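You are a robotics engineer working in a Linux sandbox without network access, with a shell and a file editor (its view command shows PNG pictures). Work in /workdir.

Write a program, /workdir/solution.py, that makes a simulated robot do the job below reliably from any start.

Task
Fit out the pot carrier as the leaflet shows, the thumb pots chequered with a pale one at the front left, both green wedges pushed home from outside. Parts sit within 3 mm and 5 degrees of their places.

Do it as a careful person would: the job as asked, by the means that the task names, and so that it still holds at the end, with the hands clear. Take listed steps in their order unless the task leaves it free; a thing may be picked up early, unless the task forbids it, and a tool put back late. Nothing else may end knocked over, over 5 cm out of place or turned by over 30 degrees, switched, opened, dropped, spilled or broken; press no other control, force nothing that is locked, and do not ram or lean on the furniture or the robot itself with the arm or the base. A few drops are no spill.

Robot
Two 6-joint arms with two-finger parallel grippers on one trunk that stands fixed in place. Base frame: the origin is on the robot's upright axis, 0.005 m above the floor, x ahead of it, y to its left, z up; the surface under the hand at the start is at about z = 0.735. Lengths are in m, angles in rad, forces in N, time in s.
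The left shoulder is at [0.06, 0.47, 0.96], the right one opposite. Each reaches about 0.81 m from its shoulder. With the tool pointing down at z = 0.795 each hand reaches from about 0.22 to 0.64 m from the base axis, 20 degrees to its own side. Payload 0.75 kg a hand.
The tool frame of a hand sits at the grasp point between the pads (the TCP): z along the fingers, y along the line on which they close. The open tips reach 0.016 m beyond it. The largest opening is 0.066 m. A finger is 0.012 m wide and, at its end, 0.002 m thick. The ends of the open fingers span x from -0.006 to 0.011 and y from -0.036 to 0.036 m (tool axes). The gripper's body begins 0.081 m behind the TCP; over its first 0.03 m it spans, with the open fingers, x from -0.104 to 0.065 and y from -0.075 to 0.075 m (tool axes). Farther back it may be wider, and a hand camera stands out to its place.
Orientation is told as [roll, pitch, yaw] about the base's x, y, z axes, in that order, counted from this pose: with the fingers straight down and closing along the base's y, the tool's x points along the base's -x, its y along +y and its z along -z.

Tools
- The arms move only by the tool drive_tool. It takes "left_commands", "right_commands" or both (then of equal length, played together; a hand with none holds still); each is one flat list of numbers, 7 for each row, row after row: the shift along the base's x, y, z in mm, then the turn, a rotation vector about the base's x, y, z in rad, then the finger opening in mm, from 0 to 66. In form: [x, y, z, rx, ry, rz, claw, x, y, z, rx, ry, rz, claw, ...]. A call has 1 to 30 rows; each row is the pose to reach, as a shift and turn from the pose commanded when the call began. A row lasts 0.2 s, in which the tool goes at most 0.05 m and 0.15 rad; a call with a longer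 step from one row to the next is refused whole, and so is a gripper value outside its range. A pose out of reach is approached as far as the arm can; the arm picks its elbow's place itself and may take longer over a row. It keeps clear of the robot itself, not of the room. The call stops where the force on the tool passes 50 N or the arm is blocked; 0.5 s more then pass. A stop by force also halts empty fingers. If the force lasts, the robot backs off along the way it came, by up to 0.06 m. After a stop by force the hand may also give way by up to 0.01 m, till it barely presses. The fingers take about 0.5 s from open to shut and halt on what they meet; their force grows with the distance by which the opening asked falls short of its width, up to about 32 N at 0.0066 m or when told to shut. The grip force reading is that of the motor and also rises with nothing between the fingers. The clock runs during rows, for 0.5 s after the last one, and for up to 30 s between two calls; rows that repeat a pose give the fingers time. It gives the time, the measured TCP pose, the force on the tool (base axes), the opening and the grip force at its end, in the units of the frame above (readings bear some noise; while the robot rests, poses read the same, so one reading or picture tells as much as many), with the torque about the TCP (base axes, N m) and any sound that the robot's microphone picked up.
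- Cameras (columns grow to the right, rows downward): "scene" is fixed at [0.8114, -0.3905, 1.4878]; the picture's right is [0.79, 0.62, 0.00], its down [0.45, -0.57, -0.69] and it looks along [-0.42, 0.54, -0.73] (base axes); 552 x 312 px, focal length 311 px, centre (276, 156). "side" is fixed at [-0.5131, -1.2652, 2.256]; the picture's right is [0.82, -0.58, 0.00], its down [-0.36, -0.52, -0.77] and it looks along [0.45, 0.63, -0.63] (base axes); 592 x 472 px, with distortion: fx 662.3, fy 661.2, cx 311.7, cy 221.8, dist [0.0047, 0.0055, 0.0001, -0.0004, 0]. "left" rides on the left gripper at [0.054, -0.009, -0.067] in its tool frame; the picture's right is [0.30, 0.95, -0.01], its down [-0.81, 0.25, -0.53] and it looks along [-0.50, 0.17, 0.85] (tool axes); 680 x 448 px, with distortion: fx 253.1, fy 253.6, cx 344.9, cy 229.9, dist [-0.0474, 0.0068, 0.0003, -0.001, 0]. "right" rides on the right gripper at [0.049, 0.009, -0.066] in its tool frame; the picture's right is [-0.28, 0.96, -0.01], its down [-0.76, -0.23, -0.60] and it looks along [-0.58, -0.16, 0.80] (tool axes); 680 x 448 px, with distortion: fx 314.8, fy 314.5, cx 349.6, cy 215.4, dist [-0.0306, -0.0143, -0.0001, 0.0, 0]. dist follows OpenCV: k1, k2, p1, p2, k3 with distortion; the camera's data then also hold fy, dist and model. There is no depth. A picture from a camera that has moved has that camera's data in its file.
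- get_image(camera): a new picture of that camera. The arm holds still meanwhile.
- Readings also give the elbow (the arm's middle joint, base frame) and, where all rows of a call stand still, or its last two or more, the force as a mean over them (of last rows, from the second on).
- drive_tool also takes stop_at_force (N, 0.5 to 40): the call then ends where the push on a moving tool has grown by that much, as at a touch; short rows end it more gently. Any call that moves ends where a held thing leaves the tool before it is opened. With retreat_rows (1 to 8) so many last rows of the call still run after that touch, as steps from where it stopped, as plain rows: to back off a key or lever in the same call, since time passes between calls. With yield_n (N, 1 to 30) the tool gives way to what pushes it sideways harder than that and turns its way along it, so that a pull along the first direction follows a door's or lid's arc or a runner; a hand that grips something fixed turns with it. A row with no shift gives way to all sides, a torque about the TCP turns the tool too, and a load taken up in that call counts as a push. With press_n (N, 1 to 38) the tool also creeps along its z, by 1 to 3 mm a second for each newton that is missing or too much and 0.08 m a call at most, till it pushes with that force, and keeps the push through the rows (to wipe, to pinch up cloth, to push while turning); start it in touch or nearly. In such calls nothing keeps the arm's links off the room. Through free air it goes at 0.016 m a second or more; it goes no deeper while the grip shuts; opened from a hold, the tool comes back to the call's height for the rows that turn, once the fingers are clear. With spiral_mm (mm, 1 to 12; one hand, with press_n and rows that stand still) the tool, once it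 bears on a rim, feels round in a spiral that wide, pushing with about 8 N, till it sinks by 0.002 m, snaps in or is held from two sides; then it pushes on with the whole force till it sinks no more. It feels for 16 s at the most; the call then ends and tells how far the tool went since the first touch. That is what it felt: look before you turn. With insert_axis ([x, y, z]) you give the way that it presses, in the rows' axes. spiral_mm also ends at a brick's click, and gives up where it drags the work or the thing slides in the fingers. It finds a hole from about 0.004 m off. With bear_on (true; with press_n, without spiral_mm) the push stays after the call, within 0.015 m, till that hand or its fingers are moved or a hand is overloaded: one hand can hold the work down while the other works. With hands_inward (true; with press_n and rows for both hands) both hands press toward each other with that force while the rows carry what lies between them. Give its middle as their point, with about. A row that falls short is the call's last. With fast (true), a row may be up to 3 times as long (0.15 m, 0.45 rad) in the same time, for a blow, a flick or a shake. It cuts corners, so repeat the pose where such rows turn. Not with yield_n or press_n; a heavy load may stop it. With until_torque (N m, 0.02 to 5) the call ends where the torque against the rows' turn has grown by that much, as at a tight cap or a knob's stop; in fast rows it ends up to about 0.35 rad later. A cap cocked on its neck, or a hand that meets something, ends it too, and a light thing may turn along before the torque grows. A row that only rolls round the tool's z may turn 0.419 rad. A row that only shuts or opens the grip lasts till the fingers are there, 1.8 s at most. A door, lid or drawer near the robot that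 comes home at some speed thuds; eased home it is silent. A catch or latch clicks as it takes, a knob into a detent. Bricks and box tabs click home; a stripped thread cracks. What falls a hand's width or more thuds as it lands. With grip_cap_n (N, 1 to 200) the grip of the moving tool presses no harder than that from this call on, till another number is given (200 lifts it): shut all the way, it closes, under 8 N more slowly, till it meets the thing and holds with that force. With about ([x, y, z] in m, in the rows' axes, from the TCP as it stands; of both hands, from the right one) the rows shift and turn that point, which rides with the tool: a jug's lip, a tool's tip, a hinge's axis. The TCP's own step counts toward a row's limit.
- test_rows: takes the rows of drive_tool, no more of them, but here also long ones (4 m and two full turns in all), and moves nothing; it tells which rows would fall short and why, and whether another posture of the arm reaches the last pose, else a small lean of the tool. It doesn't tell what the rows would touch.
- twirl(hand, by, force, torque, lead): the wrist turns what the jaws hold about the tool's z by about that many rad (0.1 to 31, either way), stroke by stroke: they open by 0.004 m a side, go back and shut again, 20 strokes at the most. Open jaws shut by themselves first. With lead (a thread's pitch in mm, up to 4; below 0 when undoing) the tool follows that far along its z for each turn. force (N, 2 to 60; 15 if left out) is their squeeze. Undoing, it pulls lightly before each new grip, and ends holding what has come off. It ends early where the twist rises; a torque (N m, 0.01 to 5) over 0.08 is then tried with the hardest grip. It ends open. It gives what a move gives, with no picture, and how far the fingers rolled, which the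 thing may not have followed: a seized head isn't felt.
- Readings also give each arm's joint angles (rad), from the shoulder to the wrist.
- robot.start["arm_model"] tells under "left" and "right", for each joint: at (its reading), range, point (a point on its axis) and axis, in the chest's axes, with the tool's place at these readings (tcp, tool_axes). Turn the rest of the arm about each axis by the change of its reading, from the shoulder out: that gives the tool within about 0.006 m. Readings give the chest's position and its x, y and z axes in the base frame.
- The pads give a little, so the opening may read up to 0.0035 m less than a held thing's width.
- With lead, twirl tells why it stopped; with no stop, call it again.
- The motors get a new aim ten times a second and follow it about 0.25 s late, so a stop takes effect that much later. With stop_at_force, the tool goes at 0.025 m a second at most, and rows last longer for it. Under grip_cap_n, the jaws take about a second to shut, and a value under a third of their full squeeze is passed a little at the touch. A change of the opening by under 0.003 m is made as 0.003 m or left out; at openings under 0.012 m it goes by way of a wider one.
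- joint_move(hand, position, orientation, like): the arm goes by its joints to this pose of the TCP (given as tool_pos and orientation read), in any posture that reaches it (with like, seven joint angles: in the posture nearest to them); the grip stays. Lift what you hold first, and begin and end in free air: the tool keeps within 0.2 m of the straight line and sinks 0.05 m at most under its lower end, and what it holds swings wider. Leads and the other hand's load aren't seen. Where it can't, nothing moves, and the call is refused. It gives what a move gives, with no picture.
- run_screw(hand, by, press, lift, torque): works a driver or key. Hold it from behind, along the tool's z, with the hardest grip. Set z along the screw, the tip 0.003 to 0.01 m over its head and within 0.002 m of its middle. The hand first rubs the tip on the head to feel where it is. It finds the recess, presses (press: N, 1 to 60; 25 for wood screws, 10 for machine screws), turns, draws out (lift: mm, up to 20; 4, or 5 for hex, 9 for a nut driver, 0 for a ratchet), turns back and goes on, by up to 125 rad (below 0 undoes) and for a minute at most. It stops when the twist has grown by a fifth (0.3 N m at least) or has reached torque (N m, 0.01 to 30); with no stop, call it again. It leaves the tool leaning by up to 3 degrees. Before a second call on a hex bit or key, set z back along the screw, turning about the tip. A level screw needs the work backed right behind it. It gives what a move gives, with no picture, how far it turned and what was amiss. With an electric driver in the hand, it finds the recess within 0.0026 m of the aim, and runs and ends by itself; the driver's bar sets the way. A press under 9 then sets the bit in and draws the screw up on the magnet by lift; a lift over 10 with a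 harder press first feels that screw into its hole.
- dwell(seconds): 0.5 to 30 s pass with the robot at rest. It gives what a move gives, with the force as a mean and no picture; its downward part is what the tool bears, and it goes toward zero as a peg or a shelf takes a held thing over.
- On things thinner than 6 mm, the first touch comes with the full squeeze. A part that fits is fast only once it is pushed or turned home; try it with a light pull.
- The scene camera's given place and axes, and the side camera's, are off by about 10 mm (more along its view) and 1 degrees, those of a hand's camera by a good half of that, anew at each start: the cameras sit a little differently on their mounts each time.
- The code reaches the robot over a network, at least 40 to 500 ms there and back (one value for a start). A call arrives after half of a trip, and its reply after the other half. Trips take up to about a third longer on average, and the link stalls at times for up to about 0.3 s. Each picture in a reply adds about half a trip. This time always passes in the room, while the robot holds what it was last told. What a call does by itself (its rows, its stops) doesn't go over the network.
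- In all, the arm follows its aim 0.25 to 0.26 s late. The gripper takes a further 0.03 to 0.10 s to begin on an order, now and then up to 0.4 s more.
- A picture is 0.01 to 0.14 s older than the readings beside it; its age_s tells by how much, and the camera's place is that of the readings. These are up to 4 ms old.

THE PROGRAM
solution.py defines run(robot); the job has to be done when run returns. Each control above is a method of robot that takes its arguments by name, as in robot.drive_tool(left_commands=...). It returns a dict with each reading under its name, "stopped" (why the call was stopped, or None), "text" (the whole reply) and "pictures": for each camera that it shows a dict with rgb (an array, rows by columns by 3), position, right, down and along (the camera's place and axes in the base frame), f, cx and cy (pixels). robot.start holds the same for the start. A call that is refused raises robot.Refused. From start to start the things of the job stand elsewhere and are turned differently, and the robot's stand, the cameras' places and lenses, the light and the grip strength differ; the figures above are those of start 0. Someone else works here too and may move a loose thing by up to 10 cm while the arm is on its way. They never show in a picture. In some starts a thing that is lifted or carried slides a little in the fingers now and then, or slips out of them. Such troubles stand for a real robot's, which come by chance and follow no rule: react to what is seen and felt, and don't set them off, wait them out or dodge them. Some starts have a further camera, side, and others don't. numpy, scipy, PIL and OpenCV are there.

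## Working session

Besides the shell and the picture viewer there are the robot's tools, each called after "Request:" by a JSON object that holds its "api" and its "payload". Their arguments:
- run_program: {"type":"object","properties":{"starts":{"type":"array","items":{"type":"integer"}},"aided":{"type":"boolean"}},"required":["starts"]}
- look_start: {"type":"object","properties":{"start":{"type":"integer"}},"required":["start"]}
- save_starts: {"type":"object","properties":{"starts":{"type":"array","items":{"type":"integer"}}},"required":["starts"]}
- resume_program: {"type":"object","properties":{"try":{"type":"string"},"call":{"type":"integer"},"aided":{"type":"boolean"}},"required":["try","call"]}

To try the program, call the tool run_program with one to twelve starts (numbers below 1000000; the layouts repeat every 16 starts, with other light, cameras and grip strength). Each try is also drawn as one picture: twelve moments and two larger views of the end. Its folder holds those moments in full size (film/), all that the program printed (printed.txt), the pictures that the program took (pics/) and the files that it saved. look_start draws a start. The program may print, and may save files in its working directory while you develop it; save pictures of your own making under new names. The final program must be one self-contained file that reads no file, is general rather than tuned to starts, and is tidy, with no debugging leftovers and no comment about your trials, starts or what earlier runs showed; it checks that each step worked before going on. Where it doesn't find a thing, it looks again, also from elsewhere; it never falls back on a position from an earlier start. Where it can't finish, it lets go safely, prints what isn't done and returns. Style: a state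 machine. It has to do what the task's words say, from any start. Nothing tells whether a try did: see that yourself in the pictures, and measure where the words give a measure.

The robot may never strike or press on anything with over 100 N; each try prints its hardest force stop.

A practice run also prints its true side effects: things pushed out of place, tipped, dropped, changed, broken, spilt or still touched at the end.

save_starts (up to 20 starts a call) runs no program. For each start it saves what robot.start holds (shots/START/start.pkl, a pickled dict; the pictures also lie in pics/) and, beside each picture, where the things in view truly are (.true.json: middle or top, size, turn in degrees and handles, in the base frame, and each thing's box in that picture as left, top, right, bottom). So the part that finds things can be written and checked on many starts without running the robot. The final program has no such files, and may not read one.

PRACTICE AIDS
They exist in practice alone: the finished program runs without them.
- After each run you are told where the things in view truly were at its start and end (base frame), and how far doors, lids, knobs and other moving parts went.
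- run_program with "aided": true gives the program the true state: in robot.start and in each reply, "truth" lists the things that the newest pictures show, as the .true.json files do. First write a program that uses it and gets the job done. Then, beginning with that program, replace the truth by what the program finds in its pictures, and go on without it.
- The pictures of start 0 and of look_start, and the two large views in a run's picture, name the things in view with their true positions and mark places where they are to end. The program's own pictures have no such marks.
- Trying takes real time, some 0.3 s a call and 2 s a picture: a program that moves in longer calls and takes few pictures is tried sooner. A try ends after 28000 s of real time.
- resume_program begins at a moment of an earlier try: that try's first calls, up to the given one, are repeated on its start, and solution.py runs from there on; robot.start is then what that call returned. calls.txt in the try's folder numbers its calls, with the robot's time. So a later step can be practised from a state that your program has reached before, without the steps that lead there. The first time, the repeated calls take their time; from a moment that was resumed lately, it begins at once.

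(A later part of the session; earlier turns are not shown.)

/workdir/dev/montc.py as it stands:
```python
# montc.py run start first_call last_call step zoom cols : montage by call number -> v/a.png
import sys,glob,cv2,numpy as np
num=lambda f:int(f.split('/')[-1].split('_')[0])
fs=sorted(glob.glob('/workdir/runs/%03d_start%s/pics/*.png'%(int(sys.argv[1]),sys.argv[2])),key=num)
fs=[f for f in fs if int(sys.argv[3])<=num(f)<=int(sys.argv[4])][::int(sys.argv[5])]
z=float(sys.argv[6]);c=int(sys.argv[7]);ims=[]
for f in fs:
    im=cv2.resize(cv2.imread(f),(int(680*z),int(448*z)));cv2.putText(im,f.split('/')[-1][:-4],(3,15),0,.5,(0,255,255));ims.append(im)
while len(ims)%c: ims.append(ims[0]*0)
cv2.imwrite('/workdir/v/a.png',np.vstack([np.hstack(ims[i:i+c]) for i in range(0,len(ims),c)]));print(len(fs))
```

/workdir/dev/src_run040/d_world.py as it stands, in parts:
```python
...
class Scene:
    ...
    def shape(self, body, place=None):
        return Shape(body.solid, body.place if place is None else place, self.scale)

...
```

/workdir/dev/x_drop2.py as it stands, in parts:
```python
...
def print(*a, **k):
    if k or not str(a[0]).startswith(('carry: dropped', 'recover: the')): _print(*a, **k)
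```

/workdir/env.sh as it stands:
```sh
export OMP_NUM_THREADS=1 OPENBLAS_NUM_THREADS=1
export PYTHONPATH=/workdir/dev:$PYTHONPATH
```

View /workdir/v/a.png

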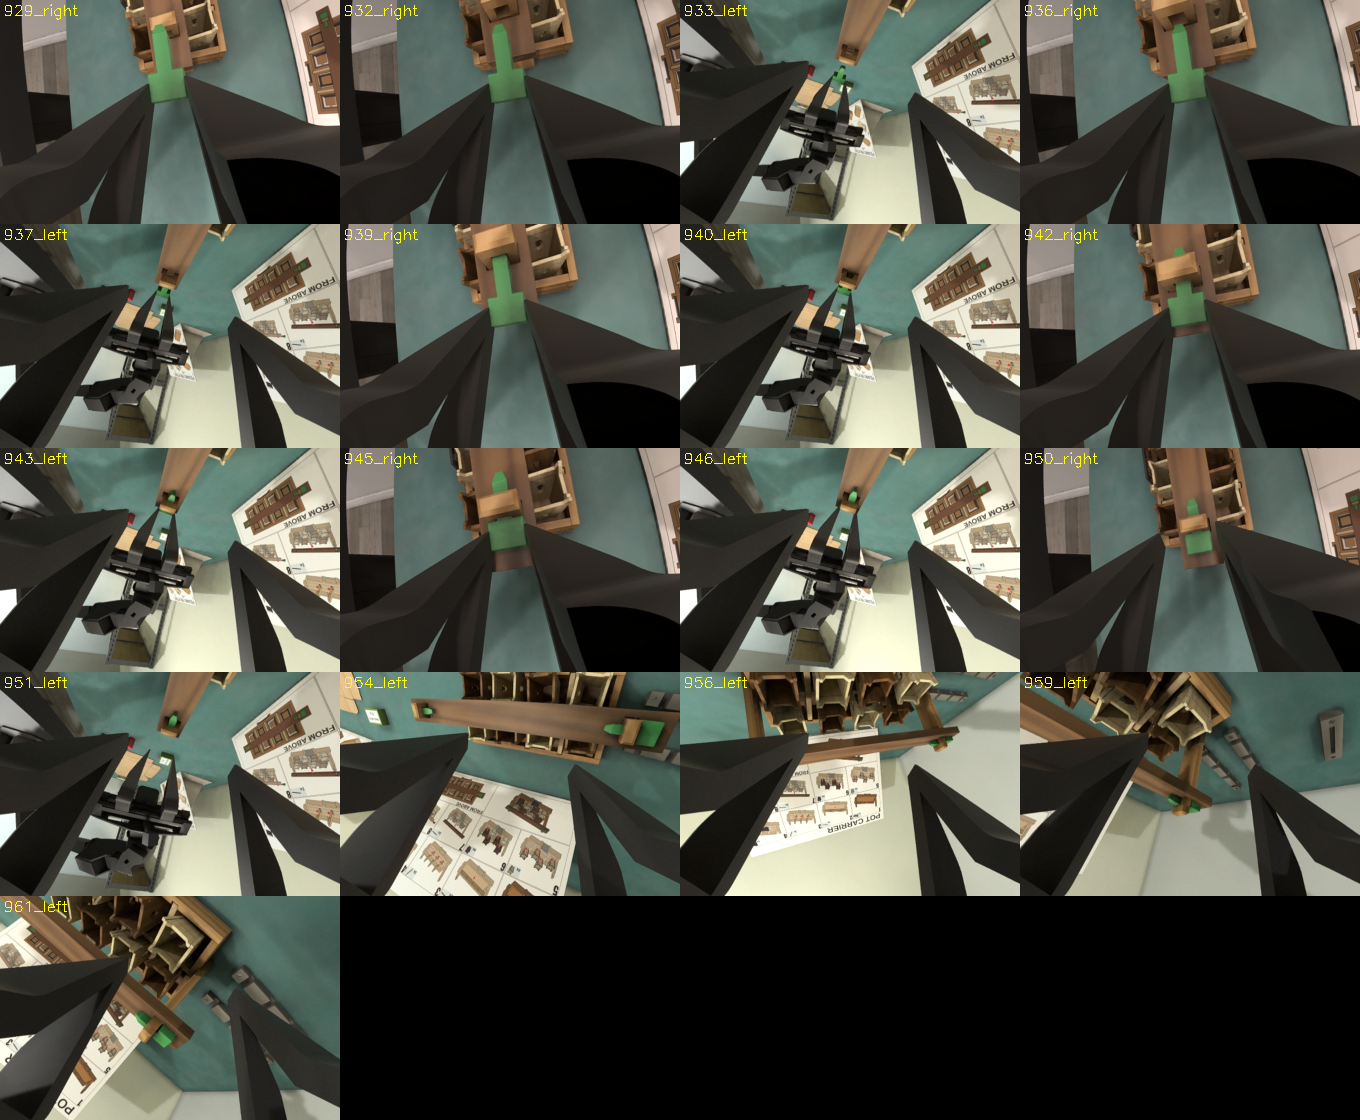

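```bash
cd /workdir && . ./env.sh && python3 - <<'E'
import cv2,numpy as np,glob
fs=sorted(glob.glob('runs/040_start245/film/*.png'))
ims=[]
for f in [fs[i] for i in (0,4,5,8,9,10,11,7)]:
    im=cv2.imread(f);h,w=im.shape[:2]
    c=im[int(.25*h):int(.75*h),int(.38*w):int(.7*w)]
    c=cv2.resize(c,(440,390),interpolation=cv2.INTER_CUBIC);cv2.putText(c,f.split('/')[-1],(3,15),0,.5,(0,255,255));ims.append(c)
print(h,w)
cv2.imwrite('v/a.png',np.vstack([np.hstack(ims[:4]),np.hstack(ims[4:])]))
E
cat src/d_world.py
```

```text
400 640


# ---------------------------------------------------------------- what is known of the scene

def doubt(shift, turn):
    """Covariance of a pose from standard deviations in mm and degrees."""
    return np.diag(np.r_[np.ones(3) * shift * MM, np.ones(3) * turn * DEG] ** 2)


def in_own_axes(spread, place):
    """A covariance that is given along the outer axes, told in a pose's own."""
    turn = adjoint(pose(rot=place[:3, :3].T))
    return turn @ spread @ turn.T


class Body:
    """A thing whose pose is kept relative to what it rests on or is held by."""

    def __init__(self, kind, parent, local, slots):
        self.kind, self.parent, self.local, self.slots = kind, parent, local, slots
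        self.sightings = self.misses = 0
        self.seen, self.fits, self.askew = None, [], False
        self.shades, self.keyhole_vote, self.failed_holds = [], 0.0, []

    @property
    def solid(self):
        return SOLIDS[self.kind]

    @property
    def place(self):
        return self.local if self.parent is None else self.parent.place @ self.local

    def motion(self, size):
        """How the body moves in the base frame with each number of the filter's state."""
        out = np.zeros((6, size)) if self.parent is None else self.parent.motion(size)
        out[:, self.slots] += adjoint(self.place)
        return out

    def correct(self, change):
        self.local = nudged(self.local, change[self.slots])


def told_camera(data):
    u, _, vt = np.linalg.svd(np.array([data["right"], data["down"], data["along"]]).T)
    return pose(data["position"], u @ vt)


class Hand:
    """Where a hand truly is: its readings, put right by the errors found so far."""

    ERRORS = np.r_[0.015, 0.015, 0.015, 0.04, 0.04, 0.04, np.full(7, 0.008),
                   np.full(3, 0.001), 0.003, 0.003]
    DRIFT = doubt(0.7, 0.12)
    NOISE = doubt(0.2, 0.06)

    def __init__(self, start, name, scene):
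        self.name, self.chain = name, Chain(start, name)
        self.gap = start[name + "_finger_gap"]
        self.read = read_pose(start, name)
        self.q = self.chain.joints(self.read)
        self.told_mount = inv(self.read) @ told_camera(start["pictures"][name])
        self.lens = Lens(start["pictures"][name])
        self.errors, self.drift, self.noise = np.zeros(len(self.ERRORS)), np.zeros(6), np.zeros(6)
        self.error_slots = scene.grow(np.diag(self.ERRORS ** 2))
        self.drift_slots, self.noise_slots = scene.grow(self.DRIFT), scene.grow(self.NOISE)
        self.camera = Body("camera", self, self.told_mount, scene.grow(doubt((3.5, 3.5, 6), 0.45)))
        self.table_hue, self.calibrations = None, 0
        self.place = self.true_pose(self.read)

    def _joint_errors(self, q):
        """What each error adds to each joint: an offset, and sag under the links' weight."""
        axes, _, tool = self.chain.links(q)
        upper, fore = np.sin(q[1] + UPPER_BEND), np.sin(q[1] + q[2])
        hand = axes @ np.array([-tool[1, 2], tool[0, 2], 0])
        sag = np.zeros((6, 7))
        sag[1, :3], sag[2, 3:5] = (upper, fore, hand[1]), (fore, hand[2])
        sag[3, 5], sag[4, 6] = hand[3], hand[4]
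        return np.c_[np.eye(6), sag]

    def true_pose(self, read):
        q, foot = self.chain.joints(read), pose(self.chain.shoulder)
        bent = self.chain.tool(q + self._joint_errors(q) @ self.errors[:13])
        tool = bent @ inv(self.chain.tool(q)) @ read
        return nudged(nudged(foot, np.r_[self.errors[13:], 0]) @ inv(foot) @ tool,
                      self.drift + self.noise)

    def reading_for(self, place):
        """What the arm reads when the tool truly is at this pose."""
        read = place
        for _ in range(4):
            read = read @ inv(self.true_pose(read)) @ place
        return read

    def motion(self, size):
        axes, points, _ = self.chain.links(self.q)
        screws = np.c_[np.cross(points, axes), axes].T
        out = np.zeros((6, size))
        out[:, self.error_slots] = np.c_[screws @ self._joint_errors(self.q),
                                         adjoint(pose(self.chain.shoulder))[:, :5]]
        out[:, self.drift_slots] = out[:, self.noise_slots] = adjoint(self.place)
        return out

    def correct(self, change):
        self.errors = self.errors + change[self.error_slots]
        self.drift = self.drift + change[self.drift_slots]
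        self.noise = self.noise + change[self.noise_slots]
        self.camera.correct(change)
        self.place = self.true_pose(self.read)

    def shapes(self):
        return self.chain.shapes(self.place, self.gap)


def with_scale(spread, scale_doubt):
    out = np.pad(spread, (0, 1))
    out[6, 6] = scale_doubt ** 2
    return out


MODEL_DOUBT = with_scale(doubt(0.1, 0.04), 0.001)
SETTLING = with_scale(doubt(0.4, 0.3), 0.005)
EDGE_ON = 0.22


def mean_of(fits, value, spare):
    """The mean over the points of several fits, with some spare points that count nought."""
    return sum(value(fit) * fit.count for fit in fits) / (sum(fit.count for fit in fits) + spare)


def worth(fits):
    return mean_of(fits, lambda fit: fit.share + fit.snug, 10)


class Scene:
    """A Kalman filter over the parts' poses, their common scale and the arms' errors."""

    def __init__(self, start):
        self.spread = np.zeros((0, 0))
        self.scale, self.scale_slot = 0.965, self.grow(np.eye(1) * 0.03 ** 2)
        self.hands = {name: Hand(start, name, self) for name in HANDS}
        self.table = Body("table", None, pose((0, 0, 0.74)), self.grow(doubt((0, 0, 8), 0)))
        self.own_width = self.hands["left"].chain.shoulder[1] + 0.1
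        self.ground = Ground(self.own_width)
        self.trunk = Shape(TRUNK, pose(start["chest position"]))
        self.bodies = []
        self.spare_slots = []

    @property
    def table_z(self):
        return self.table.local[2, 3]

    def grow(self, spread):
        old, more = len(self.spread), len(spread)
        self.spread = np.pad(self.spread, (0, more))
        self.spread[old:, old:] = spread
        return slice(old, old + more)

    def _fade(self, slots, keep, fresh):
        self.spread[slots] *= keep
        self.spread[:, slots] *= keep
        self.spread[slots, slots] += (1 - keep ** 2) * fresh

    def of_kind(self, kind):
        return [b for b in self.bodies if b.kind == kind]

    def missing(self, kind):
        return COUNTS[kind] - len(self.of_kind(kind))

    def held_by(self, hand):
        return next((b for b in self.bodies if b.parent is hand), None)

    def other_hand(self, hand):
        return next(h for h in self.hands.values() if h is not hand)

    def shape(self, body, place=None):
        return Shape(body.solid, body.place if place is None else place, self.scale)

    def shapes(self, but=()):
        return [self.shape(b) for b in self.bodies if b not in but]

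    def add(self, kind, place, spread, parent=None):
        slots = self.spare_slots.pop() if self.spare_slots else self.grow(spread)
        self.bodies.append(Body(kind, None, place, slots))
        self.put(self.bodies[-1], parent or self.table, place, spread)
        return self.bodies[-1]

    def remove(self, body):
        if body in self.bodies:
            self.bodies.remove(body)
            self.spare_slots.append(body.slots)

    def put(self, body, parent, place, spread):
        """The body now goes with this parent, at about this pose."""
        body.parent, body.local, body.misses = parent, inv(parent.place) @ place, 0
        self._fade(body.slots, 0, spread)

    def loosen(self, body, spread):
        self.spread[body.slots, body.slots] += spread

    def turn(self, body, by):
        """Gives a body other axes, where its shape lets it be taken either way."""
        carry = adjoint(inv(by))
        body.local = body.local @ by
        self.spread[body.slots] = carry @ self.spread[body.slots]
        self.spread[:, body.slots] = self.spread[:, body.slots] @ carry.T

    def set_reading(self, hand, read):
        way = offset(hand.read, read)
        gone = np.linalg.norm(way[:3]) / 0.4 + np.linalg.norm(way[3:]) / 1.5
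        slow, quick = np.exp(-gone), np.exp(-20 * gone)
        self._fade(hand.drift_slots, slow, hand.DRIFT)
        self._fade(hand.noise_slots, quick, hand.NOISE)
        hand.drift, hand.noise = hand.drift * slow, hand.noise * quick
        hand.read, hand.q = read, hand.chain.joints(read)
        hand.place = hand.true_pose(read)

    def _rows(self, body, other):
        """How the state moves the body, in its own axes, against the other."""
        size = len(self.spread)
        rows = np.zeros((7, size))
        rows[:6] = adjoint(inv(body.place)) @ (body.motion(size) - other.motion(size))
        rows[6, self.scale_slot] = body.kind in SOLIDS
        return rows

    def doubt_between(self, body, other):
        rows = self._rows(body, other)
        return rows @ self.spread @ rows.T

    def absorb(self, body, camera, fit):
        rows = self._rows(body, camera)
        shared = self.spread @ rows.T
        gain = shared @ np.linalg.inv(np.eye(7) + fit.information @ (rows @ shared + MODEL_DOUBT))
        change = gain @ fit.pull
        self.spread -= gain @ fit.information @ shared.T
        self.spread = (self.spread + self.spread.T) / 2
        self.scale += change[self.scale_slot][0]
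        for thing in [self.table, *self.hands.values(), *self.bodies]:
            thing.correct(change)

    def take_in(self, hand, data):
        """Makes a Picture of a camera's data; these also tell where the arm reads itself."""
        self.set_reading(hand, told_camera(data) @ inv(hand.told_mount))
        picture = Picture(data, hand.table_hue)
        picture.hand, picture.read, picture.gap = hand, hand.read, hand.gap
        picture.camera, picture.other_arm = hand.camera.place, self.other_hand(hand).shapes()
        return picture

    def screens(self, picture, but=()):
        """What may hide things in a picture, in the camera's axes, each with a margin."""
        back = inv(picture.camera)
        fingers = finger_shapes(inv(picture.hand.camera.local), picture.gap)
        arm = zip(picture.other_arm, (1.5 * MM, 1.5 * MM, 4 * MM, 10 * MM))
        return ([(finger, 0.6 * MM) for finger in fingers]
                + [(Shape(s.solid, back @ s.place), margin) for s, margin in arm]
                + [(self.shape(b, back @ b.place), 0.0) for b in self.bodies if b not in but])

    @contextlib.contextmanager
    def looking_back(self):
        """For work on earlier pictures; the hands' readings are put back afterwards."""
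        readings = {hand: hand.read for hand in self.hands.values()}
        yield
        for hand, read in readings.items():
            self.set_reading(hand, read)

    @contextlib.contextmanager
    def supposing(self, body, place):
        local, body.local = body.local, inv(body.parent.place) @ place
        yield
        body.local = local

    def recall(self, picture):
        """Goes back to the posture in which a picture was taken."""
        self.set_reading(picture.hand, picture.read)
        picture.camera = picture.hand.camera.place

    def edge_fit(self, picture, kind, place, but=(), usable=None):
        """Seen edge on, the sign's faces act as mirrors, and only its near edge can be told."""
        eye = apply(inv(place), picture.camera[:3, 3])
        if kind == "sign" and abs(unit(eye)[1]) < EDGE_ON:
            kind = "sign's top" if eye[2] - SIGN_HIGH * MM > eye[0] / 3 else "sign's side"
        return EdgeFit(picture, SOLIDS[kind], inv(picture.camera) @ place, self.scale,
                       self.screens(picture, but), usable)

    def see_fingers(self, picture):
        """Finds how the camera sits on its hand from the fingers in its picture."""
        hand = picture.hand
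        solid = finger_ends(hand.gap)
        fingers = self.add("fingers", hand.place, doubt(0.15, 0.15), hand)
        fit = EdgeFit(picture, solid, inv(hand.camera.local), 1.0,
                      usable=solid.points[:, 2] > solid.low[2] + 0.5 * MM)
        fit.solve(self.doubt_between(fingers, hand.camera))
        if fit.share > 0.45:
            self.absorb(fingers, hand.camera, fit)
        self.remove(fingers)
        picture.camera = hand.camera.place
        return fit

    def _fit(self, picture, body, step=np.zeros(7), more=0.0):
        fit = self.edge_fit(picture, body.kind, nudged(body.place, step[:6]), [body])
        return fit.solve(self.doubt_between(body, picture.hand.camera) + more)

    def would_sink(self, body, step):
        """Whether that step would take a part through the carrier's floor."""
        return (body.parent in self.of_kind("carrier") and step[2] < 0
                and body.local[2, 3] + step[2] < (FLOOR * self.scale - 1.2) * MM)

    def _fit_as_moved(self, body, more, least):
        """A fit at another pose that all the pictures bear out clearly better, or None.

        A single edge of the body is too little to believe in a long way.
        """
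        best, most = None, worth(body.fits) + 0.04
        for picture in (fit.picture for fit in body.fits):
            moved = self._fit(picture, body, more=more)
            is_likely = moved.solid is body.solid or np.linalg.norm(moved.step[:3]) < 9 * MM
            if (is_likely and moved.share > least + 0.08 + 10 / moved.count
                    and not self.would_sink(body, moved.step)):
                left = 4 * np.linalg.inv(moved.information + moved.stiffness)
                fits = [moved] + [self._fit(fit.picture, body, moved.step, left)
                                  for fit in body.fits if fit.picture is not picture]
                value = (worth(fits) - 10 / sum(fit.count for fit in fits)
                         - 0.006 * moved.step @ moved.stiffness @ moved.step)
                if value > most:
                    best, most = moved, value
        return best

    def see(self, pictures, body, more=None, least=0.55):
        """Fits a known body: True if it is there, False if not, None if it can't be told.

        With more, a covariance, it is also sought as if it had been moved by about that much.
        """
        body.fits = [fit for fit in (self._fit(p, body) for p in pictures) if fit.count >= 25]
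        if not body.fits:
            return None
        fits = body.fits
        if more is not None and min(fit.share for fit in fits) < 0.96:
            moved = self._fit_as_moved(body, np.pad(more, (0, 1)), least)
            if moved:
                self.loosen(body, more)
                fits[:] = [moved] + [fit for fit in fits if fit.picture is not moved.picture]
        fresh = True
        for k, picture in enumerate([fit.picture for fit in fits]):
            fits[k] = fits[k] if fresh else self._fit(picture, body)
            if fits[k].share > least + 5 / (fits[k].count + 1):
                self.absorb(body, picture.hand.camera, fits[k])
                body.sightings, fresh = body.sightings + 1, False
                for each in pictures:
                    each.camera = each.hand.camera.place
        return bool(not fresh and mean_of(fits, lambda fit: fit.share, 0) > least)

    def study_pot(self, picture, pot):
        """Notes how pale a pot is, and whether it fits better a quarter turn round."""
        as_is, turned = (self.edge_fit(picture, "pot", pot.place @ by, [pot]).solve(SETTLING)
                         for by in (np.eye(4), QUARTER_TURN))
        if as_is.share > 0.6 and as_is.count > 60:
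            within = (pot.solid.points - pot.solid.outward * 2 * MM)[as_is.chosen]
            pot.shades.append(picture.paleness(apply(pot.place, within * self.scale)))
            pot.keyhole_vote += as_is.count * (as_is.snug - turned.snug)
            if pot.keyhole_vote < 0:
                self.turn(pot, QUARTER_TURN)
                pot.keyhole_vote *= -1
```

View /workdir/v/a.png

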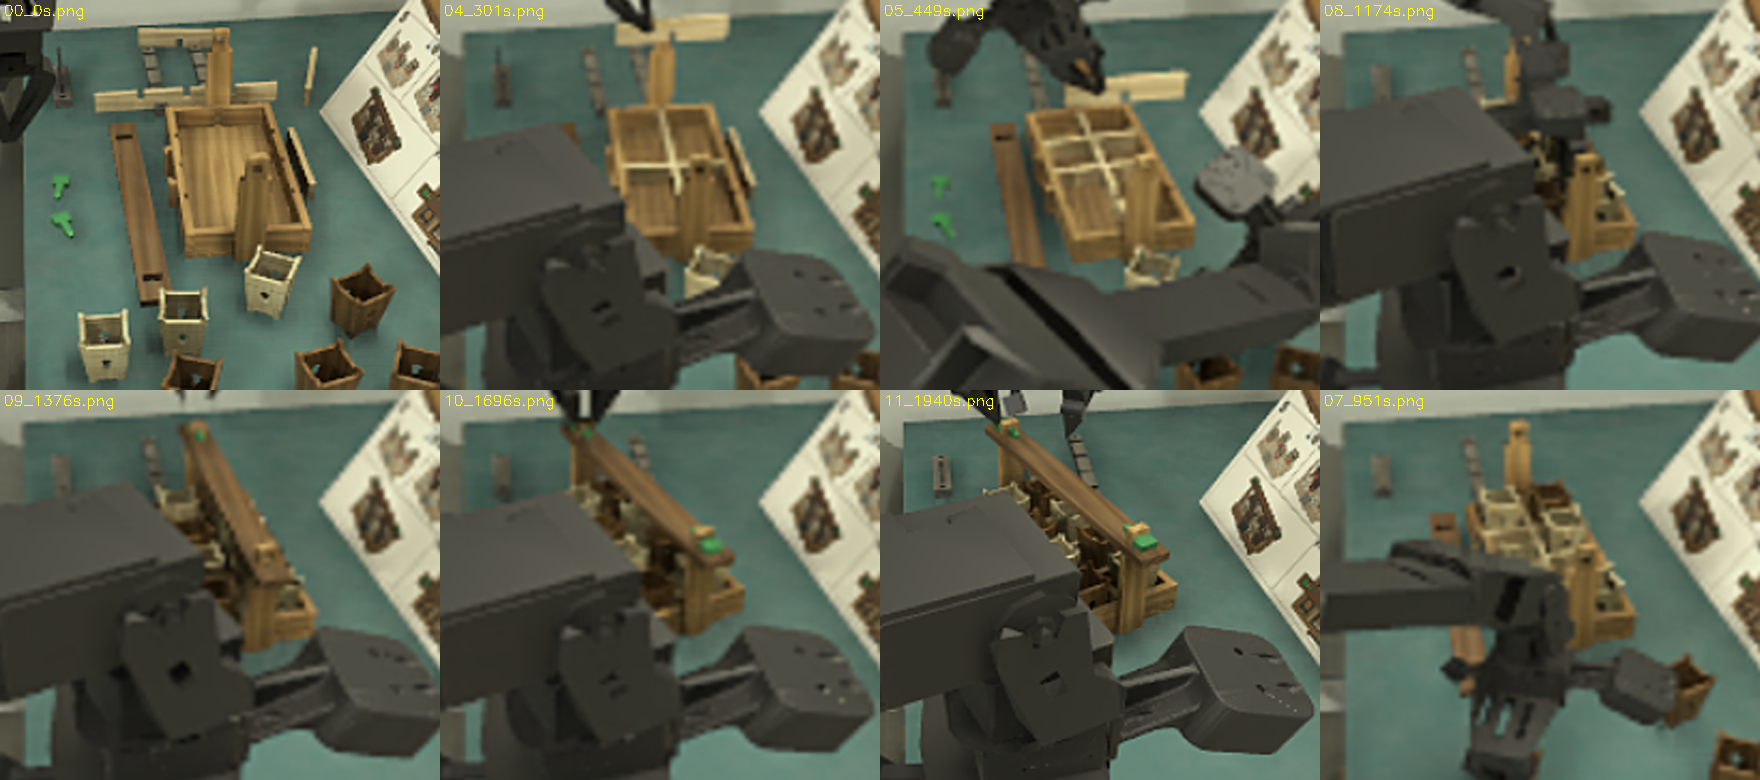

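```bash
cd /workdir && . ./env.sh && python3 dev/montc.py 40 245 853 886 1 0.5 4; sed -n 796,822p runs/040_start245/calls.txt | tr '\n' '|'; for n in 853 856 858 859 864 866 868 870 873 875 880 882; do for f in runs/040_start245/pics/${n}_*.json; do echo $f $(cut -c1-150 $f); done; done 2>/dev/null
```

```text
14
796 1360.8 s get_image|797 1361.1 s get_image|798 1363.2 s drive_tool|799 1363.4 s get_image|800 1363.6 s get_image|801 1365.2 s drive_tool|802 1366.9 s drive_tool|803 1368.6 s drive_tool|804 1368.7 s get_image|805 1369.0 s get_image|806 1376.4 s drive_tool|807 1383.2 s drive_tool|808 1384.5 s drive_tool|809 1384.6 s get_image|810 1386.8 s drive_tool|811 1387.0 s get_image|812 1389.1 s drive_tool|813 1389.2 s get_image|814 1390.5 s drive_tool|815 1390.7 s get_image|816 1392.6 s drive_tool|817 1394.2 s drive_tool|818 1394.5 s get_image|819 1400.8 s drive_tool|820 1401.0 s get_image|821 1403.8 s drive_tool|822 1404.9 s drive_tool|runs/040_start245/pics/853_left.json {"position": [0.5012, 0.3447, 0.9649], "right": [0.9502, 0.3082, -0.0462], "down": [0.2584, -0.6965, 0.6693], "along": [0.1741, -0.648, -0.7415], "f":
runs/040_start245/pics/856_*.json
runs/040_start245/pics/858_left.json {"position": [0.5015, 0.344, 1.0046], "right": [0.9511, 0.3049, -0.0491], "down": [0.2576, -0.6955, 0.6707], "along": [0.1704, -0.6506, -0.74], "f": 3
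runs/040_start245/pics/859_right.json {"position": [0.2803, 0.1255, 0.977], "right": [-0.5179, 0.8438, 0.1405], "down": [0.0812, -0.115, 0.9901], "along": [0.8515, 0.5243, -0.009], "f": 29
runs/040_start245/pics/864_left.json {"position": [0.3212, 0.151, 1.0108], "right": [-0.9942, -0.0784, -0.0734], "down": [-0.1072, 0.7591, 0.642], "along": [0.0053, 0.6462, -0.7632], "f":
runs/040_start245/pics/866_left.json {"position": [0.3202, 0.1554, 0.8636], "right": [-0.9951, -0.0849, -0.0515], "down": [-0.0982, 0.7673, 0.6338], "along": [-0.0143, 0.6357, -0.7718], "
runs/040_start245/pics/868_left.json {"position": [0.3207, 0.1556, 0.8302], "right": [-0.996, -0.0803, -0.0413], "down": [-0.088, 0.7639, 0.6393], "along": [-0.0198, 0.6403, -0.7678], "f"
runs/040_start245/pics/870_left.json {"position": [0.3228, 0.1546, 0.8304], "right": [-0.9961, -0.0801, -0.0393], "down": [-0.0867, 0.7651, 0.6381], "along": [-0.0211, 0.6389, -0.769], "f
runs/040_start245/pics/873_left.json {"position": [0.3228, 0.1548, 0.8687], "right": [-0.9963, -0.0798, -0.0329], "down": [-0.0824, 0.7645, 0.6395], "along": [-0.0258, 0.6397, -0.7682], "
runs/040_start245/pics/875_left.json {"position": [0.3245, 0.039, 1.0051], "right": [0.7588, 0.6463, -0.0808], "down": [0.5354, -0.5483, 0.6425], "along": [0.3709, -0.5307, -0.7621], "f":
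runs/040_start245/pics/880_left.json {"position": [0.2497, 0.0554, 1.0558], "right": [-0.1065, 0.9911, -0.0791], "down": [0.6546, 0.1297, 0.7448], "along": [0.7485, 0.0275, -0.6626], "f":
runs/040_start245/pics/882_left.json {"position": [0.3713, 0.2049, 1.0667], "right": [-0.1203, 0.9289, -0.3503], "down": [0.9553, 0.2043, 0.2136], "along": [0.27, -0.3089, -0.912], "f": 3
```

View /workdir/v/a.png

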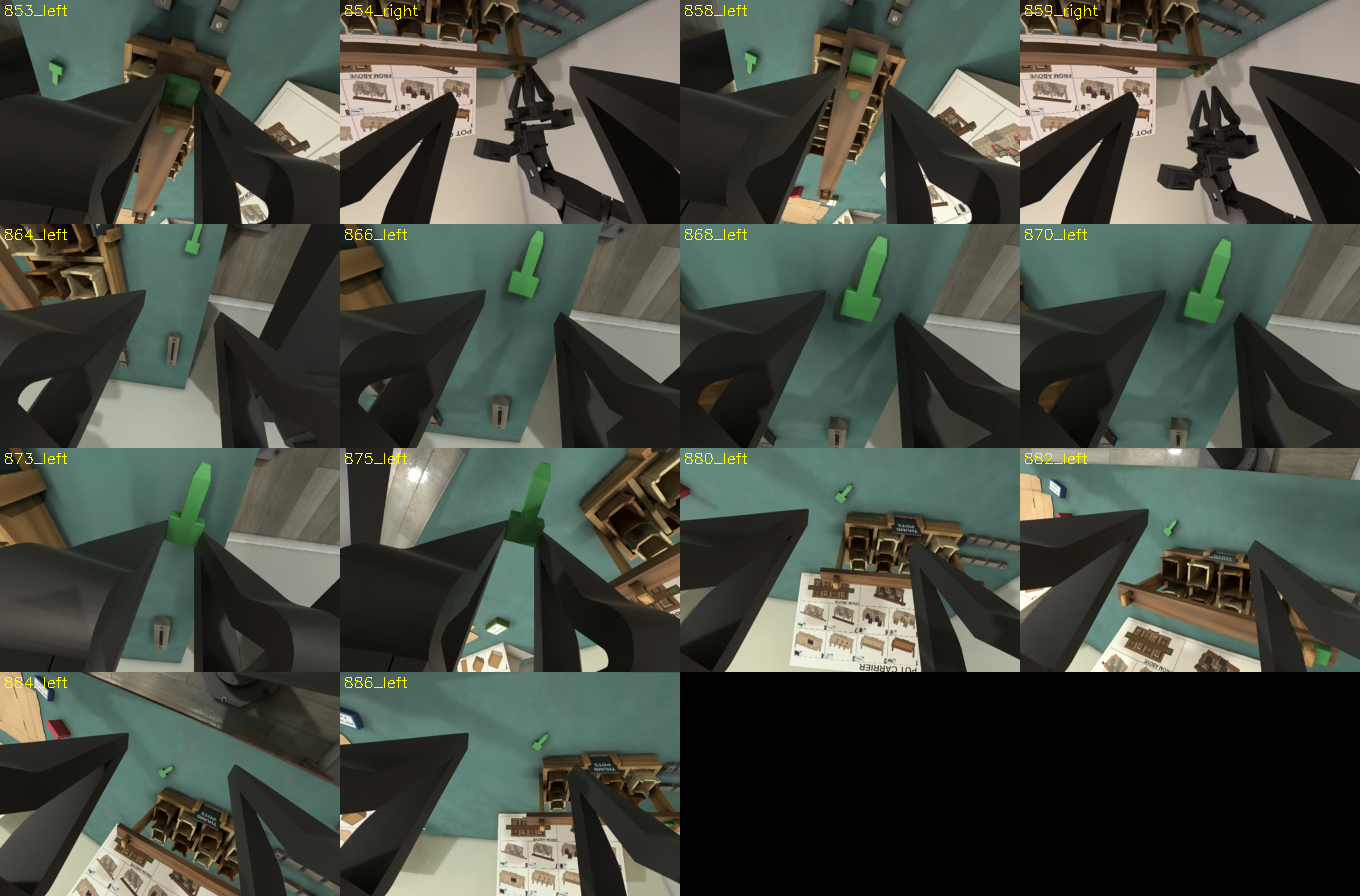

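```bash
cd /workdir && cat src/f_arms.py src/e_space.py
```

```text
# ---------------------------------------------------------------- moving the arms

OPEN = 0.066
OVER_ALL = 0.18
SWING = np.array([0.007, 0, 0.008, 0.008, 0, 0.012])
MOST_LAG = np.array([0.04, 0.075, 0.13, 0.2, 0.14, 0.2])


class Trouble(Exception):
    """A step didn't work out."""


class Arm:
    """Drives one hand. Poses are true ones, unless they are called readings or aims."""

    def __init__(self, robot, scene, hand):
        self.robot, self.scene, self.hand, self.chain = robot, scene, hand, hand.chain
        self.aim, self.claw, self.lag, self.fell_short = hand.read, OPEN, np.zeros(6), False
        self.rest = pose(self.chain.shoulder * (1, 0.85, 1) + (0.24, 0, 0.08), DOWN)

    def send(self, aims, first_claws=(), **options):
        """Plays the aims row by row; False if the arm was stopped."""
        claws = itertools.chain(first_claws, itertools.repeat(self.claw))
        while aims:
            aims = self.rows_through(aims)
            batch, aims = aims[:30], aims[30:]
            rows = [[*(aim[:3, 3] - self.aim[:3, 3]) / MM,
                     *rot_log(aim[:3, :3] @ self.aim[:3, :3].T), next(claws) / MM] for aim in batch]
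            options[self.hand.name + "_commands"] = np.ravel(rows).tolist()
            reply = self.robot.drive_tool(**options)
            self.take_readings(reply)
            self.fell_short = reply["stopped"] or "out of reach" in reply["text"]
            self.aim = self.hand.read if self.fell_short else batch[-1]
            if self.bend_elbow_back(reply) or reply["stopped"]:
                return False
        return True

    def take_readings(self, reply):
        for name, hand in self.scene.hands.items():
            hand.gap = reply[name + "_finger_gap"]
            self.scene.set_reading(hand, read_pose(reply, name))

    def bend_elbow_back(self, reply):
        """Brings the elbow to its proper side if it has sunk past straight; whether it had."""
        name = self.hand.name
        angles = np.array(reply[name + "_joint angles"])
        if angles[3] > UPPER_BEND:
            return False
        goal = self.chain.drawn_in(shifted(self.hand.read, UP * 0.03), 0.58)
        self.take_readings(self.robot.joint_move(
            hand=name, position=goal[:3, 3].tolist(), orientation=reply[name + "_orientation"],
            like=(angles + (0, -0.35, 0, 0.7, 0, -0.35, 0)).tolist()))
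        self.aim = goal
        return True

    def rows_through(self, aims):
        """The aims, with more put between them where a step is too long for one row."""
        rows = []
        for a, b in zip([self.aim] + aims, aims):
            way = offset(a, b)
            count = int(max(np.linalg.norm(way[:3]) / 0.048, np.linalg.norm(way[3:]) / 0.145)) + 1
            rows += [between(a, b, (k + 1) / count) for k in range(count)]
        return rows

    def play(self, q):
        """How far each joint's aim must lead it before friction lets it move."""
        reach = np.hypot(*(self.chain.tool(q)[:2, 3] - self.chain.shoulder[:2]))
        return np.array([2.3, 1 + 27 * reach, 4, 1.2, 2, 2]) / 1000

    def aim_for(self, q, push):
        return self.chain.drawn_in(self.chain.tool(q + self.lag + self.play(q) * push), 0.603)

    def learn_lag(self, wanted, gain):
        if not self.fell_short:
            self.lag = np.clip(self.lag + gain * (wanted - self.hand.q), -MOST_LAG, MOST_LAG)

    def follow(self, readings, touching=False, **options):
        """Goes through the readings, with each joint's aim led by its play and its lag."""
        path = np.array([self.hand.q] + [self.chain.joints(r) for r in readings])
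        steps = np.diff(path, axis=0)
        pushes = np.clip(np.r_[steps[:1], steps] / 0.002, -1, 1)
        aims = [self.aim_for(q, push) for q, push in zip(path, pushes)]
        if not self.send(aims, **options):
            return False
        if not touching:
            self.learn_lag(path[-1], 0.8 if np.abs(steps).sum() > 0.3 else 0.4)
        return True

    def glide(self, goal, step=0.012, **options):
        """Goes straight to a pose."""
        return self.follow(self.line(self.hand.place, goal, step) or [self.hand.read], **options)

    def hop(self, goal, way):
        """Backs off along a way and comes onto a pose, each joint from the same side as ever.

        Friction then leaves much the same error each time, which the lag makes up for. Joints that
        a descent would leave at rest are swung.
        """
        hand, shares, swung = self.hand, np.array([1, 1, 1, 1, 1, 0.77, 0.54, 0.23, 0]), way[2] > 0.5
        back = way * 0.013 if swung else way * 0.01 + UP * 0.002
        path = np.array([self.chain.joints(hand.reading_for(shifted(goal, back * share)))
                         for share in shares])
        push = np.clip((path[-1] - path[0]) / 0.002, -1, 1) * ((0, 1, 1, 0, 1, 0) if swung else 1)
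        path[2:] += np.outer(shares[2:], SWING * swung)
        self.send_all([self.aim_for(q, push if k > 3 else -push) for k, q in enumerate(path)])
        miss = np.linalg.norm((goal - hand.place)[:3, 3])
        self.learn_lag(path[-1], np.interp(miss / MM, (1.5, 4), (0.35, 0.9)))

    def dip(self, depth, way):
        """Goes straight on after a hop; a swung waist is eased so that friction holds it."""
        arm = self.hand.read[:3, 3] - self.chain.shoulder
        ease = np.cross(UP, arm) * 0.6 * self.play(self.hand.q)[0] * way[2]
        self.send_all([shifted(self.aim, ease - way * depth * share) for share in (0.6, 1)])

    def send_all(self, aims):
        if not self.send(aims):
            raise Trouble(f"the {self.hand.name} arm was stopped")

    def shapes(self, tool):
        held = self.scene.held_by(self.hand)
        load = [self.scene.shape(held, tool @ held.local)] if held else []
        return self.chain.shapes(tool, max(self.hand.gap, self.claw)) + load

    def _way_to(self, goal):
        """Readings along the lowest way that is free: up, across by the joints, and down."""
        scene, hand, chain = self.scene, self.hand, self.chain
        things, arm = scene.shapes([scene.held_by(hand)]), scene.other_hand(hand).shapes()
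        ends = [hand.place, goal]

        def room(tool):
            shapes = self.shapes(tool)
            return min(room_for(scene, shapes, things, 0.03), clearance(shapes, arm, 0.045) / 1.5)

        def wanted(tool):
            ways = [np.linalg.norm((tool - end)[:2, 3]) + 0.1 * np.linalg.norm(offset(tool, end)[3:])
                    for end in ends]
            return min(0.03, *(0.7 * r + 0.3 * way for r, way in zip(rooms, ways)))

        rooms = [room(end) for end in ends]
        far = np.linalg.norm((goal - hand.place)[:2, 3]) > 0.07
        least = max(self.above(end)[2, 3] for end in ends) if far else min(goal[2, 3], hand.place[2, 3])
        pulls = [(self.rest - end)[:3, 3] * (0.4, 0.4, 0) for end in ends]
        heights = least + np.array([0, 0.03, 0.06, 0.11, 0.17, 0.24])
        for care, drawn, height in itertools.product((1, 0.5), np.ndindex(2, 2), heights):
            tops = [shifted(end, UP * max(0, height - end[2, 3]) + pull * share)
                    for end, pull, share in zip(ends, pulls, drawn)]
            a, b = (chain.joints(chain.within_reach(hand.reading_for(top), 0.595)) for top in tops)
            count = int(np.abs((b - a) * (2, 2, 2, 1, 1, 1)).max() / 0.12) + 1
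            way = (self.line(ends[0], tops[0], 0.03)
                   + [chain.tool(q) for q in np.linspace(a, b, count + 1)[1:]]
                   + self.line(tops[1], ends[1], 0.03))
            if all(room(tool) >= care * wanted(tool) - 0.002 for tool in map(hand.true_pose, way)):
                return way
        return None

    def line(self, start, goal, step):
        way = offset(start, goal)
        count = int(np.ceil((np.linalg.norm(way[:3]) + 0.15 * np.linalg.norm(way[3:])) / step - 1e-6))
        return [self.chain.within_reach(self.hand.reading_for(between(start, goal, (k + 1) / count)))
                for k in range(count)]

    def travel(self, goal):
        """Goes through free air; False if no way is free."""
        way = self._way_to(goal)
        if way and not self.follow(way):
            raise Trouble(f"the {self.hand.name} arm was stopped on its way")
        return way is not None

    def reach(self, goal):
        if not self.travel(goal):
            raise Trouble(f"the {self.hand.name} arm has no free way")

    def above(self, tool):
        """The pose over this one at which the hand and its load are higher than any part."""
        lowest = min(shape.corners()[:, 2].min() for shape in self.shapes(tool))
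        lift = max(0, self.scene.table_z + OVER_ALL - lowest)
        return self.chain.within_reach(shifted(tool, UP * lift), 0.585)

    def rise(self):
        top = self.above(self.hand.place)
        if top[2, 3] > self.hand.place[2, 3] + 0.015:
            self.glide(top, 0.03)

    def go_above(self, goal):
        self.reach(self.above(goal))

    def park(self):
        """Goes to rest; False if no way is free."""
        return np.linalg.norm(offset(self.hand.place, self.rest)) < 0.1 or self.travel(self.rest)

    def open_aloft(self, opening):
        """Has the fingers go to this opening during the next move, once they are in free air."""
        if opening > self.claw:
            self.rise()
        self.claw = opening

    def set_claw(self, opening):
        self.claw = opening
        self.send([self.aim] * 4)

    def ease_open(self, opening):
        """Opens the fingers by small steps, so that they flick nothing away."""
        self.claw = opening
        self.send([self.aim] * 6, opening - np.array([9.6, 6.4, 3.2]) * MM)

    def snap(self):
        name = self.hand.name
        return self.scene.take_in(self.hand, self.robot.get_image(camera=name)["pictures"][name])


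# ---------------------------------------------------------------- free space and viewpoints

class Ground:
    """How high something may stand on each spot, judging by where bare table was seen."""

    CELL, CORNER = 0.01, np.array([0.0, -0.6])
    LEVELS = (0.23, 0.17, 0.12, 0.08, 0.05, 0.025, 0.0)

    def __init__(self, own_width):
        self.wall = np.array([0, 1, 0, -own_width])
        self.spots = np.stack(np.mgrid[:100, :150], -1) * self.CELL + self.CORNER
        own_room = (self.spots[..., 0] < 0.27) & (np.abs(self.spots[..., 1]) < own_width)
        self.height = np.where(own_room, 0.06, 0.26)
        self.seen_past = np.zeros(own_room.shape, bool)

    def take_in(self, picture, table_z):
        bare = cv2.erode(picture.table, np.ones((3, 3)))
        for level in self.LEVELS:
            points = np.dstack([self.spots, np.full(self.height.shape, table_z + level)])
            pixels = picture.pixels(points)
            near = np.linalg.norm(points - picture.camera[:3, 3], axis=2) < 0.7
            free = near & picture.inside(pixels) & (picture.sample(bare, pixels) > 0.7)
            self.height[free] = np.minimum(self.height[free], level)
            self.seen_past |= free & (level < 0.1)

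    def cells(self, points):
        cells = np.round((points[..., :2] - self.CORNER) / self.CELL).astype(int)
        cells = np.clip(cells, 0, np.array(self.height.shape) - 1)
        return cells[..., 0], cells[..., 1]

    def table_top(self):
        """The cells within the outline of all the bare table that was seen."""
        bare = cv2.morphologyEx(np.uint8(self.height == 0), cv2.MORPH_OPEN, np.ones((3, 3)))
        return cv2.fillConvexPoly(bare, cv2.convexHull(cv2.findNonZero(bare)), 1) > 0

    def in_the_open(self, spots, margin):
        """Whether each spot is on the table, with bare table showing close by."""
        near = ndimage.distance_transform_edt(~self.seen_past) * self.CELL <= margin
        return (near & ndimage.binary_dilation(self.table_top()))[self.cells(spots)]

    def find_wall(self):
        """Takes the table's left edge for the foot of a wall."""
        top = self.table_top()
        ends = [row[inside][-1] for row, inside in zip(self.spots, top) if inside.sum() > 30]
        ends = np.float32([end for end in ends if 0.4 < end[0] < 0.8])
        dx, dy, x, y = cv2.fitLine(ends, cv2.DIST_L1, 0, 0.001, 0.001).ravel()
        normal = np.array([-dy, dx, 0]) * np.sign(dx)
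        if normal[1] > 0.97:
            self.wall = np.r_[normal, -normal @ (x, y, 0) - self.CELL / 2]

    def under(self, shape):
        cells = np.int32(np.c_[self.cells(shape.corners())][:, ::-1])
        mask = np.zeros(self.height.shape, np.uint8)
        return cv2.fillConvexPoly(mask, cv2.convexHull(cells), 1) > 0

    def room(self, shapes):
        """How far each cell is from these shapes and from anything else that isn't bare table."""
        free = self.table_top() & (self.height == 0)
        for shape in shapes:
            free &= ~self.under(shape)
        return ndimage.distance_transform_edt(free) * self.CELL

    def account_for(self, shape, level):
        """Where a known thing stands, nothing unseen is higher than this level."""
        under = ndimage.binary_dilation(self.under(shape), iterations=2)
        self.height[under] = np.minimum(self.height[under], level)
        self.seen_past |= under

    def risk(self, shape, table_z):
        """The share of a shape that lies where something unseen may stand."""
        points = shape.outline()
        return np.mean(points[:, 2] - table_z < self.height[self.cells(points)])


def room_for(scene, shapes, others, most):
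    """How far these shapes stay from the others, the table, the wall and the robot's trunk."""
    corners, wall = np.concatenate([shape.corners() for shape in shapes]), scene.ground.wall
    most = min(most, corners[:, 2].min() - scene.table_z, -(corners @ wall[:3]).max() - wall[3])
    return clearance(shapes, others + [scene.trunk], most)


def cheapest(options, further_cost):
    """The best of (cost, option) pairs, where the rest of the cost is slow to work out."""
    best, least = None, np.inf
    for cost, option in sorted(options, key=lambda pair: pair[0]):
        if cost >= least:
            break
        cost += further_cost(option)
        if cost < least:
            best, least = option, cost
    return least, best


SIGHT_LINE = 20 * DEG


def viewpoint(scene, arm, points, distance, slant, but=(), keep_off=(), unlike=(), floor=0.0,
              facing=None):
    """A tool pose from which the hand's camera sees the points, from a new side if it can."""
    hand, middle, mount = arm.hand, points.mean(0), arm.hand.camera.local
    bearing = np.arctan2(*(middle - hand.chain.shoulder)[1::-1])
    options = []
    for turn, tip, roll, far in itertools.product(np.arange(-100, 101, 20), np.arange(0, 71, 14),
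                                                  (-25, 0, 25), (1, 1.3, 1.7)):
        rot = (rot_z(bearing + turn * DEG) @ rot_x(roll * DEG)
               @ rot_y(SIGHT_LINE - tip * DEG) @ DOWN)
        sight = rot @ rot_y(-SIGHT_LINE)[:, 2]
        tool = pose(middle - sight * distance * far - rot @ mount[:3, 3], rot)
        cost = hand.chain.strain(tool)
        if cost < np.inf and tool[2, 3] > scene.table_z + floor:
            cost += ((np.arccos(-sight[2]) / DEG - slant) / 25) ** 2 + abs(roll) / 80
            cost += 4 * (far - 1) + 0.2 * np.linalg.norm(hand.chain.joints(tool) - hand.q)
            cost += sum(2.5 * np.exp(-(np.linalg.norm(sight - unit(middle - eye)) / 0.45) ** 2)
                        for eye in unlike)
            if facing is not None:
                cost += (max(0, 0.6 - abs(sight @ facing)) / 0.2) ** 2
            options.append((cost, tool))
    things, screens = scene.shapes([scene.held_by(hand)]), scene.shapes(but)
    other = scene.other_hand(hand).shapes() + list(keep_off)

    def further_cost(tool):
        shapes, camera = arm.shapes(tool), tool @ mount
        if room_for(scene, shapes, things, 0.03) < 0.03 or clearance(shapes, other, 0.045) < 0.045:
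            return np.inf
        hidden = ~hand.lens.inside(hand.lens.project(apply(inv(camera), points)), 12)
        for shape in shapes[:2] + shapes[4:] + screens + (list(keep_off) or other)[:4]:
            hidden |= shape.hides(camera[:3, 3], points)
        return 10 * hidden.mean() + 30 * scene.ground.risk(shapes[2], scene.table_z)

    return cheapest(options, further_cost)[1]
```

Request:
{"api": "save_starts", "payload": {"starts": [245,241,243]}}

```text
shots/245: start.pkl, pics/000_scene.true.json, pics/000_right.true.json, pics/000_left.true.json, pics/000_side.true.json
shots/241: start.pkl, pics/000_scene.true.json, pics/000_right.true.json, pics/000_left.true.json, pics/000_side.true.json
shots/243: start.pkl, pics/000_scene.true.json, pics/000_right.true.json, pics/000_left.true.json, pics/000_side.true.json
```

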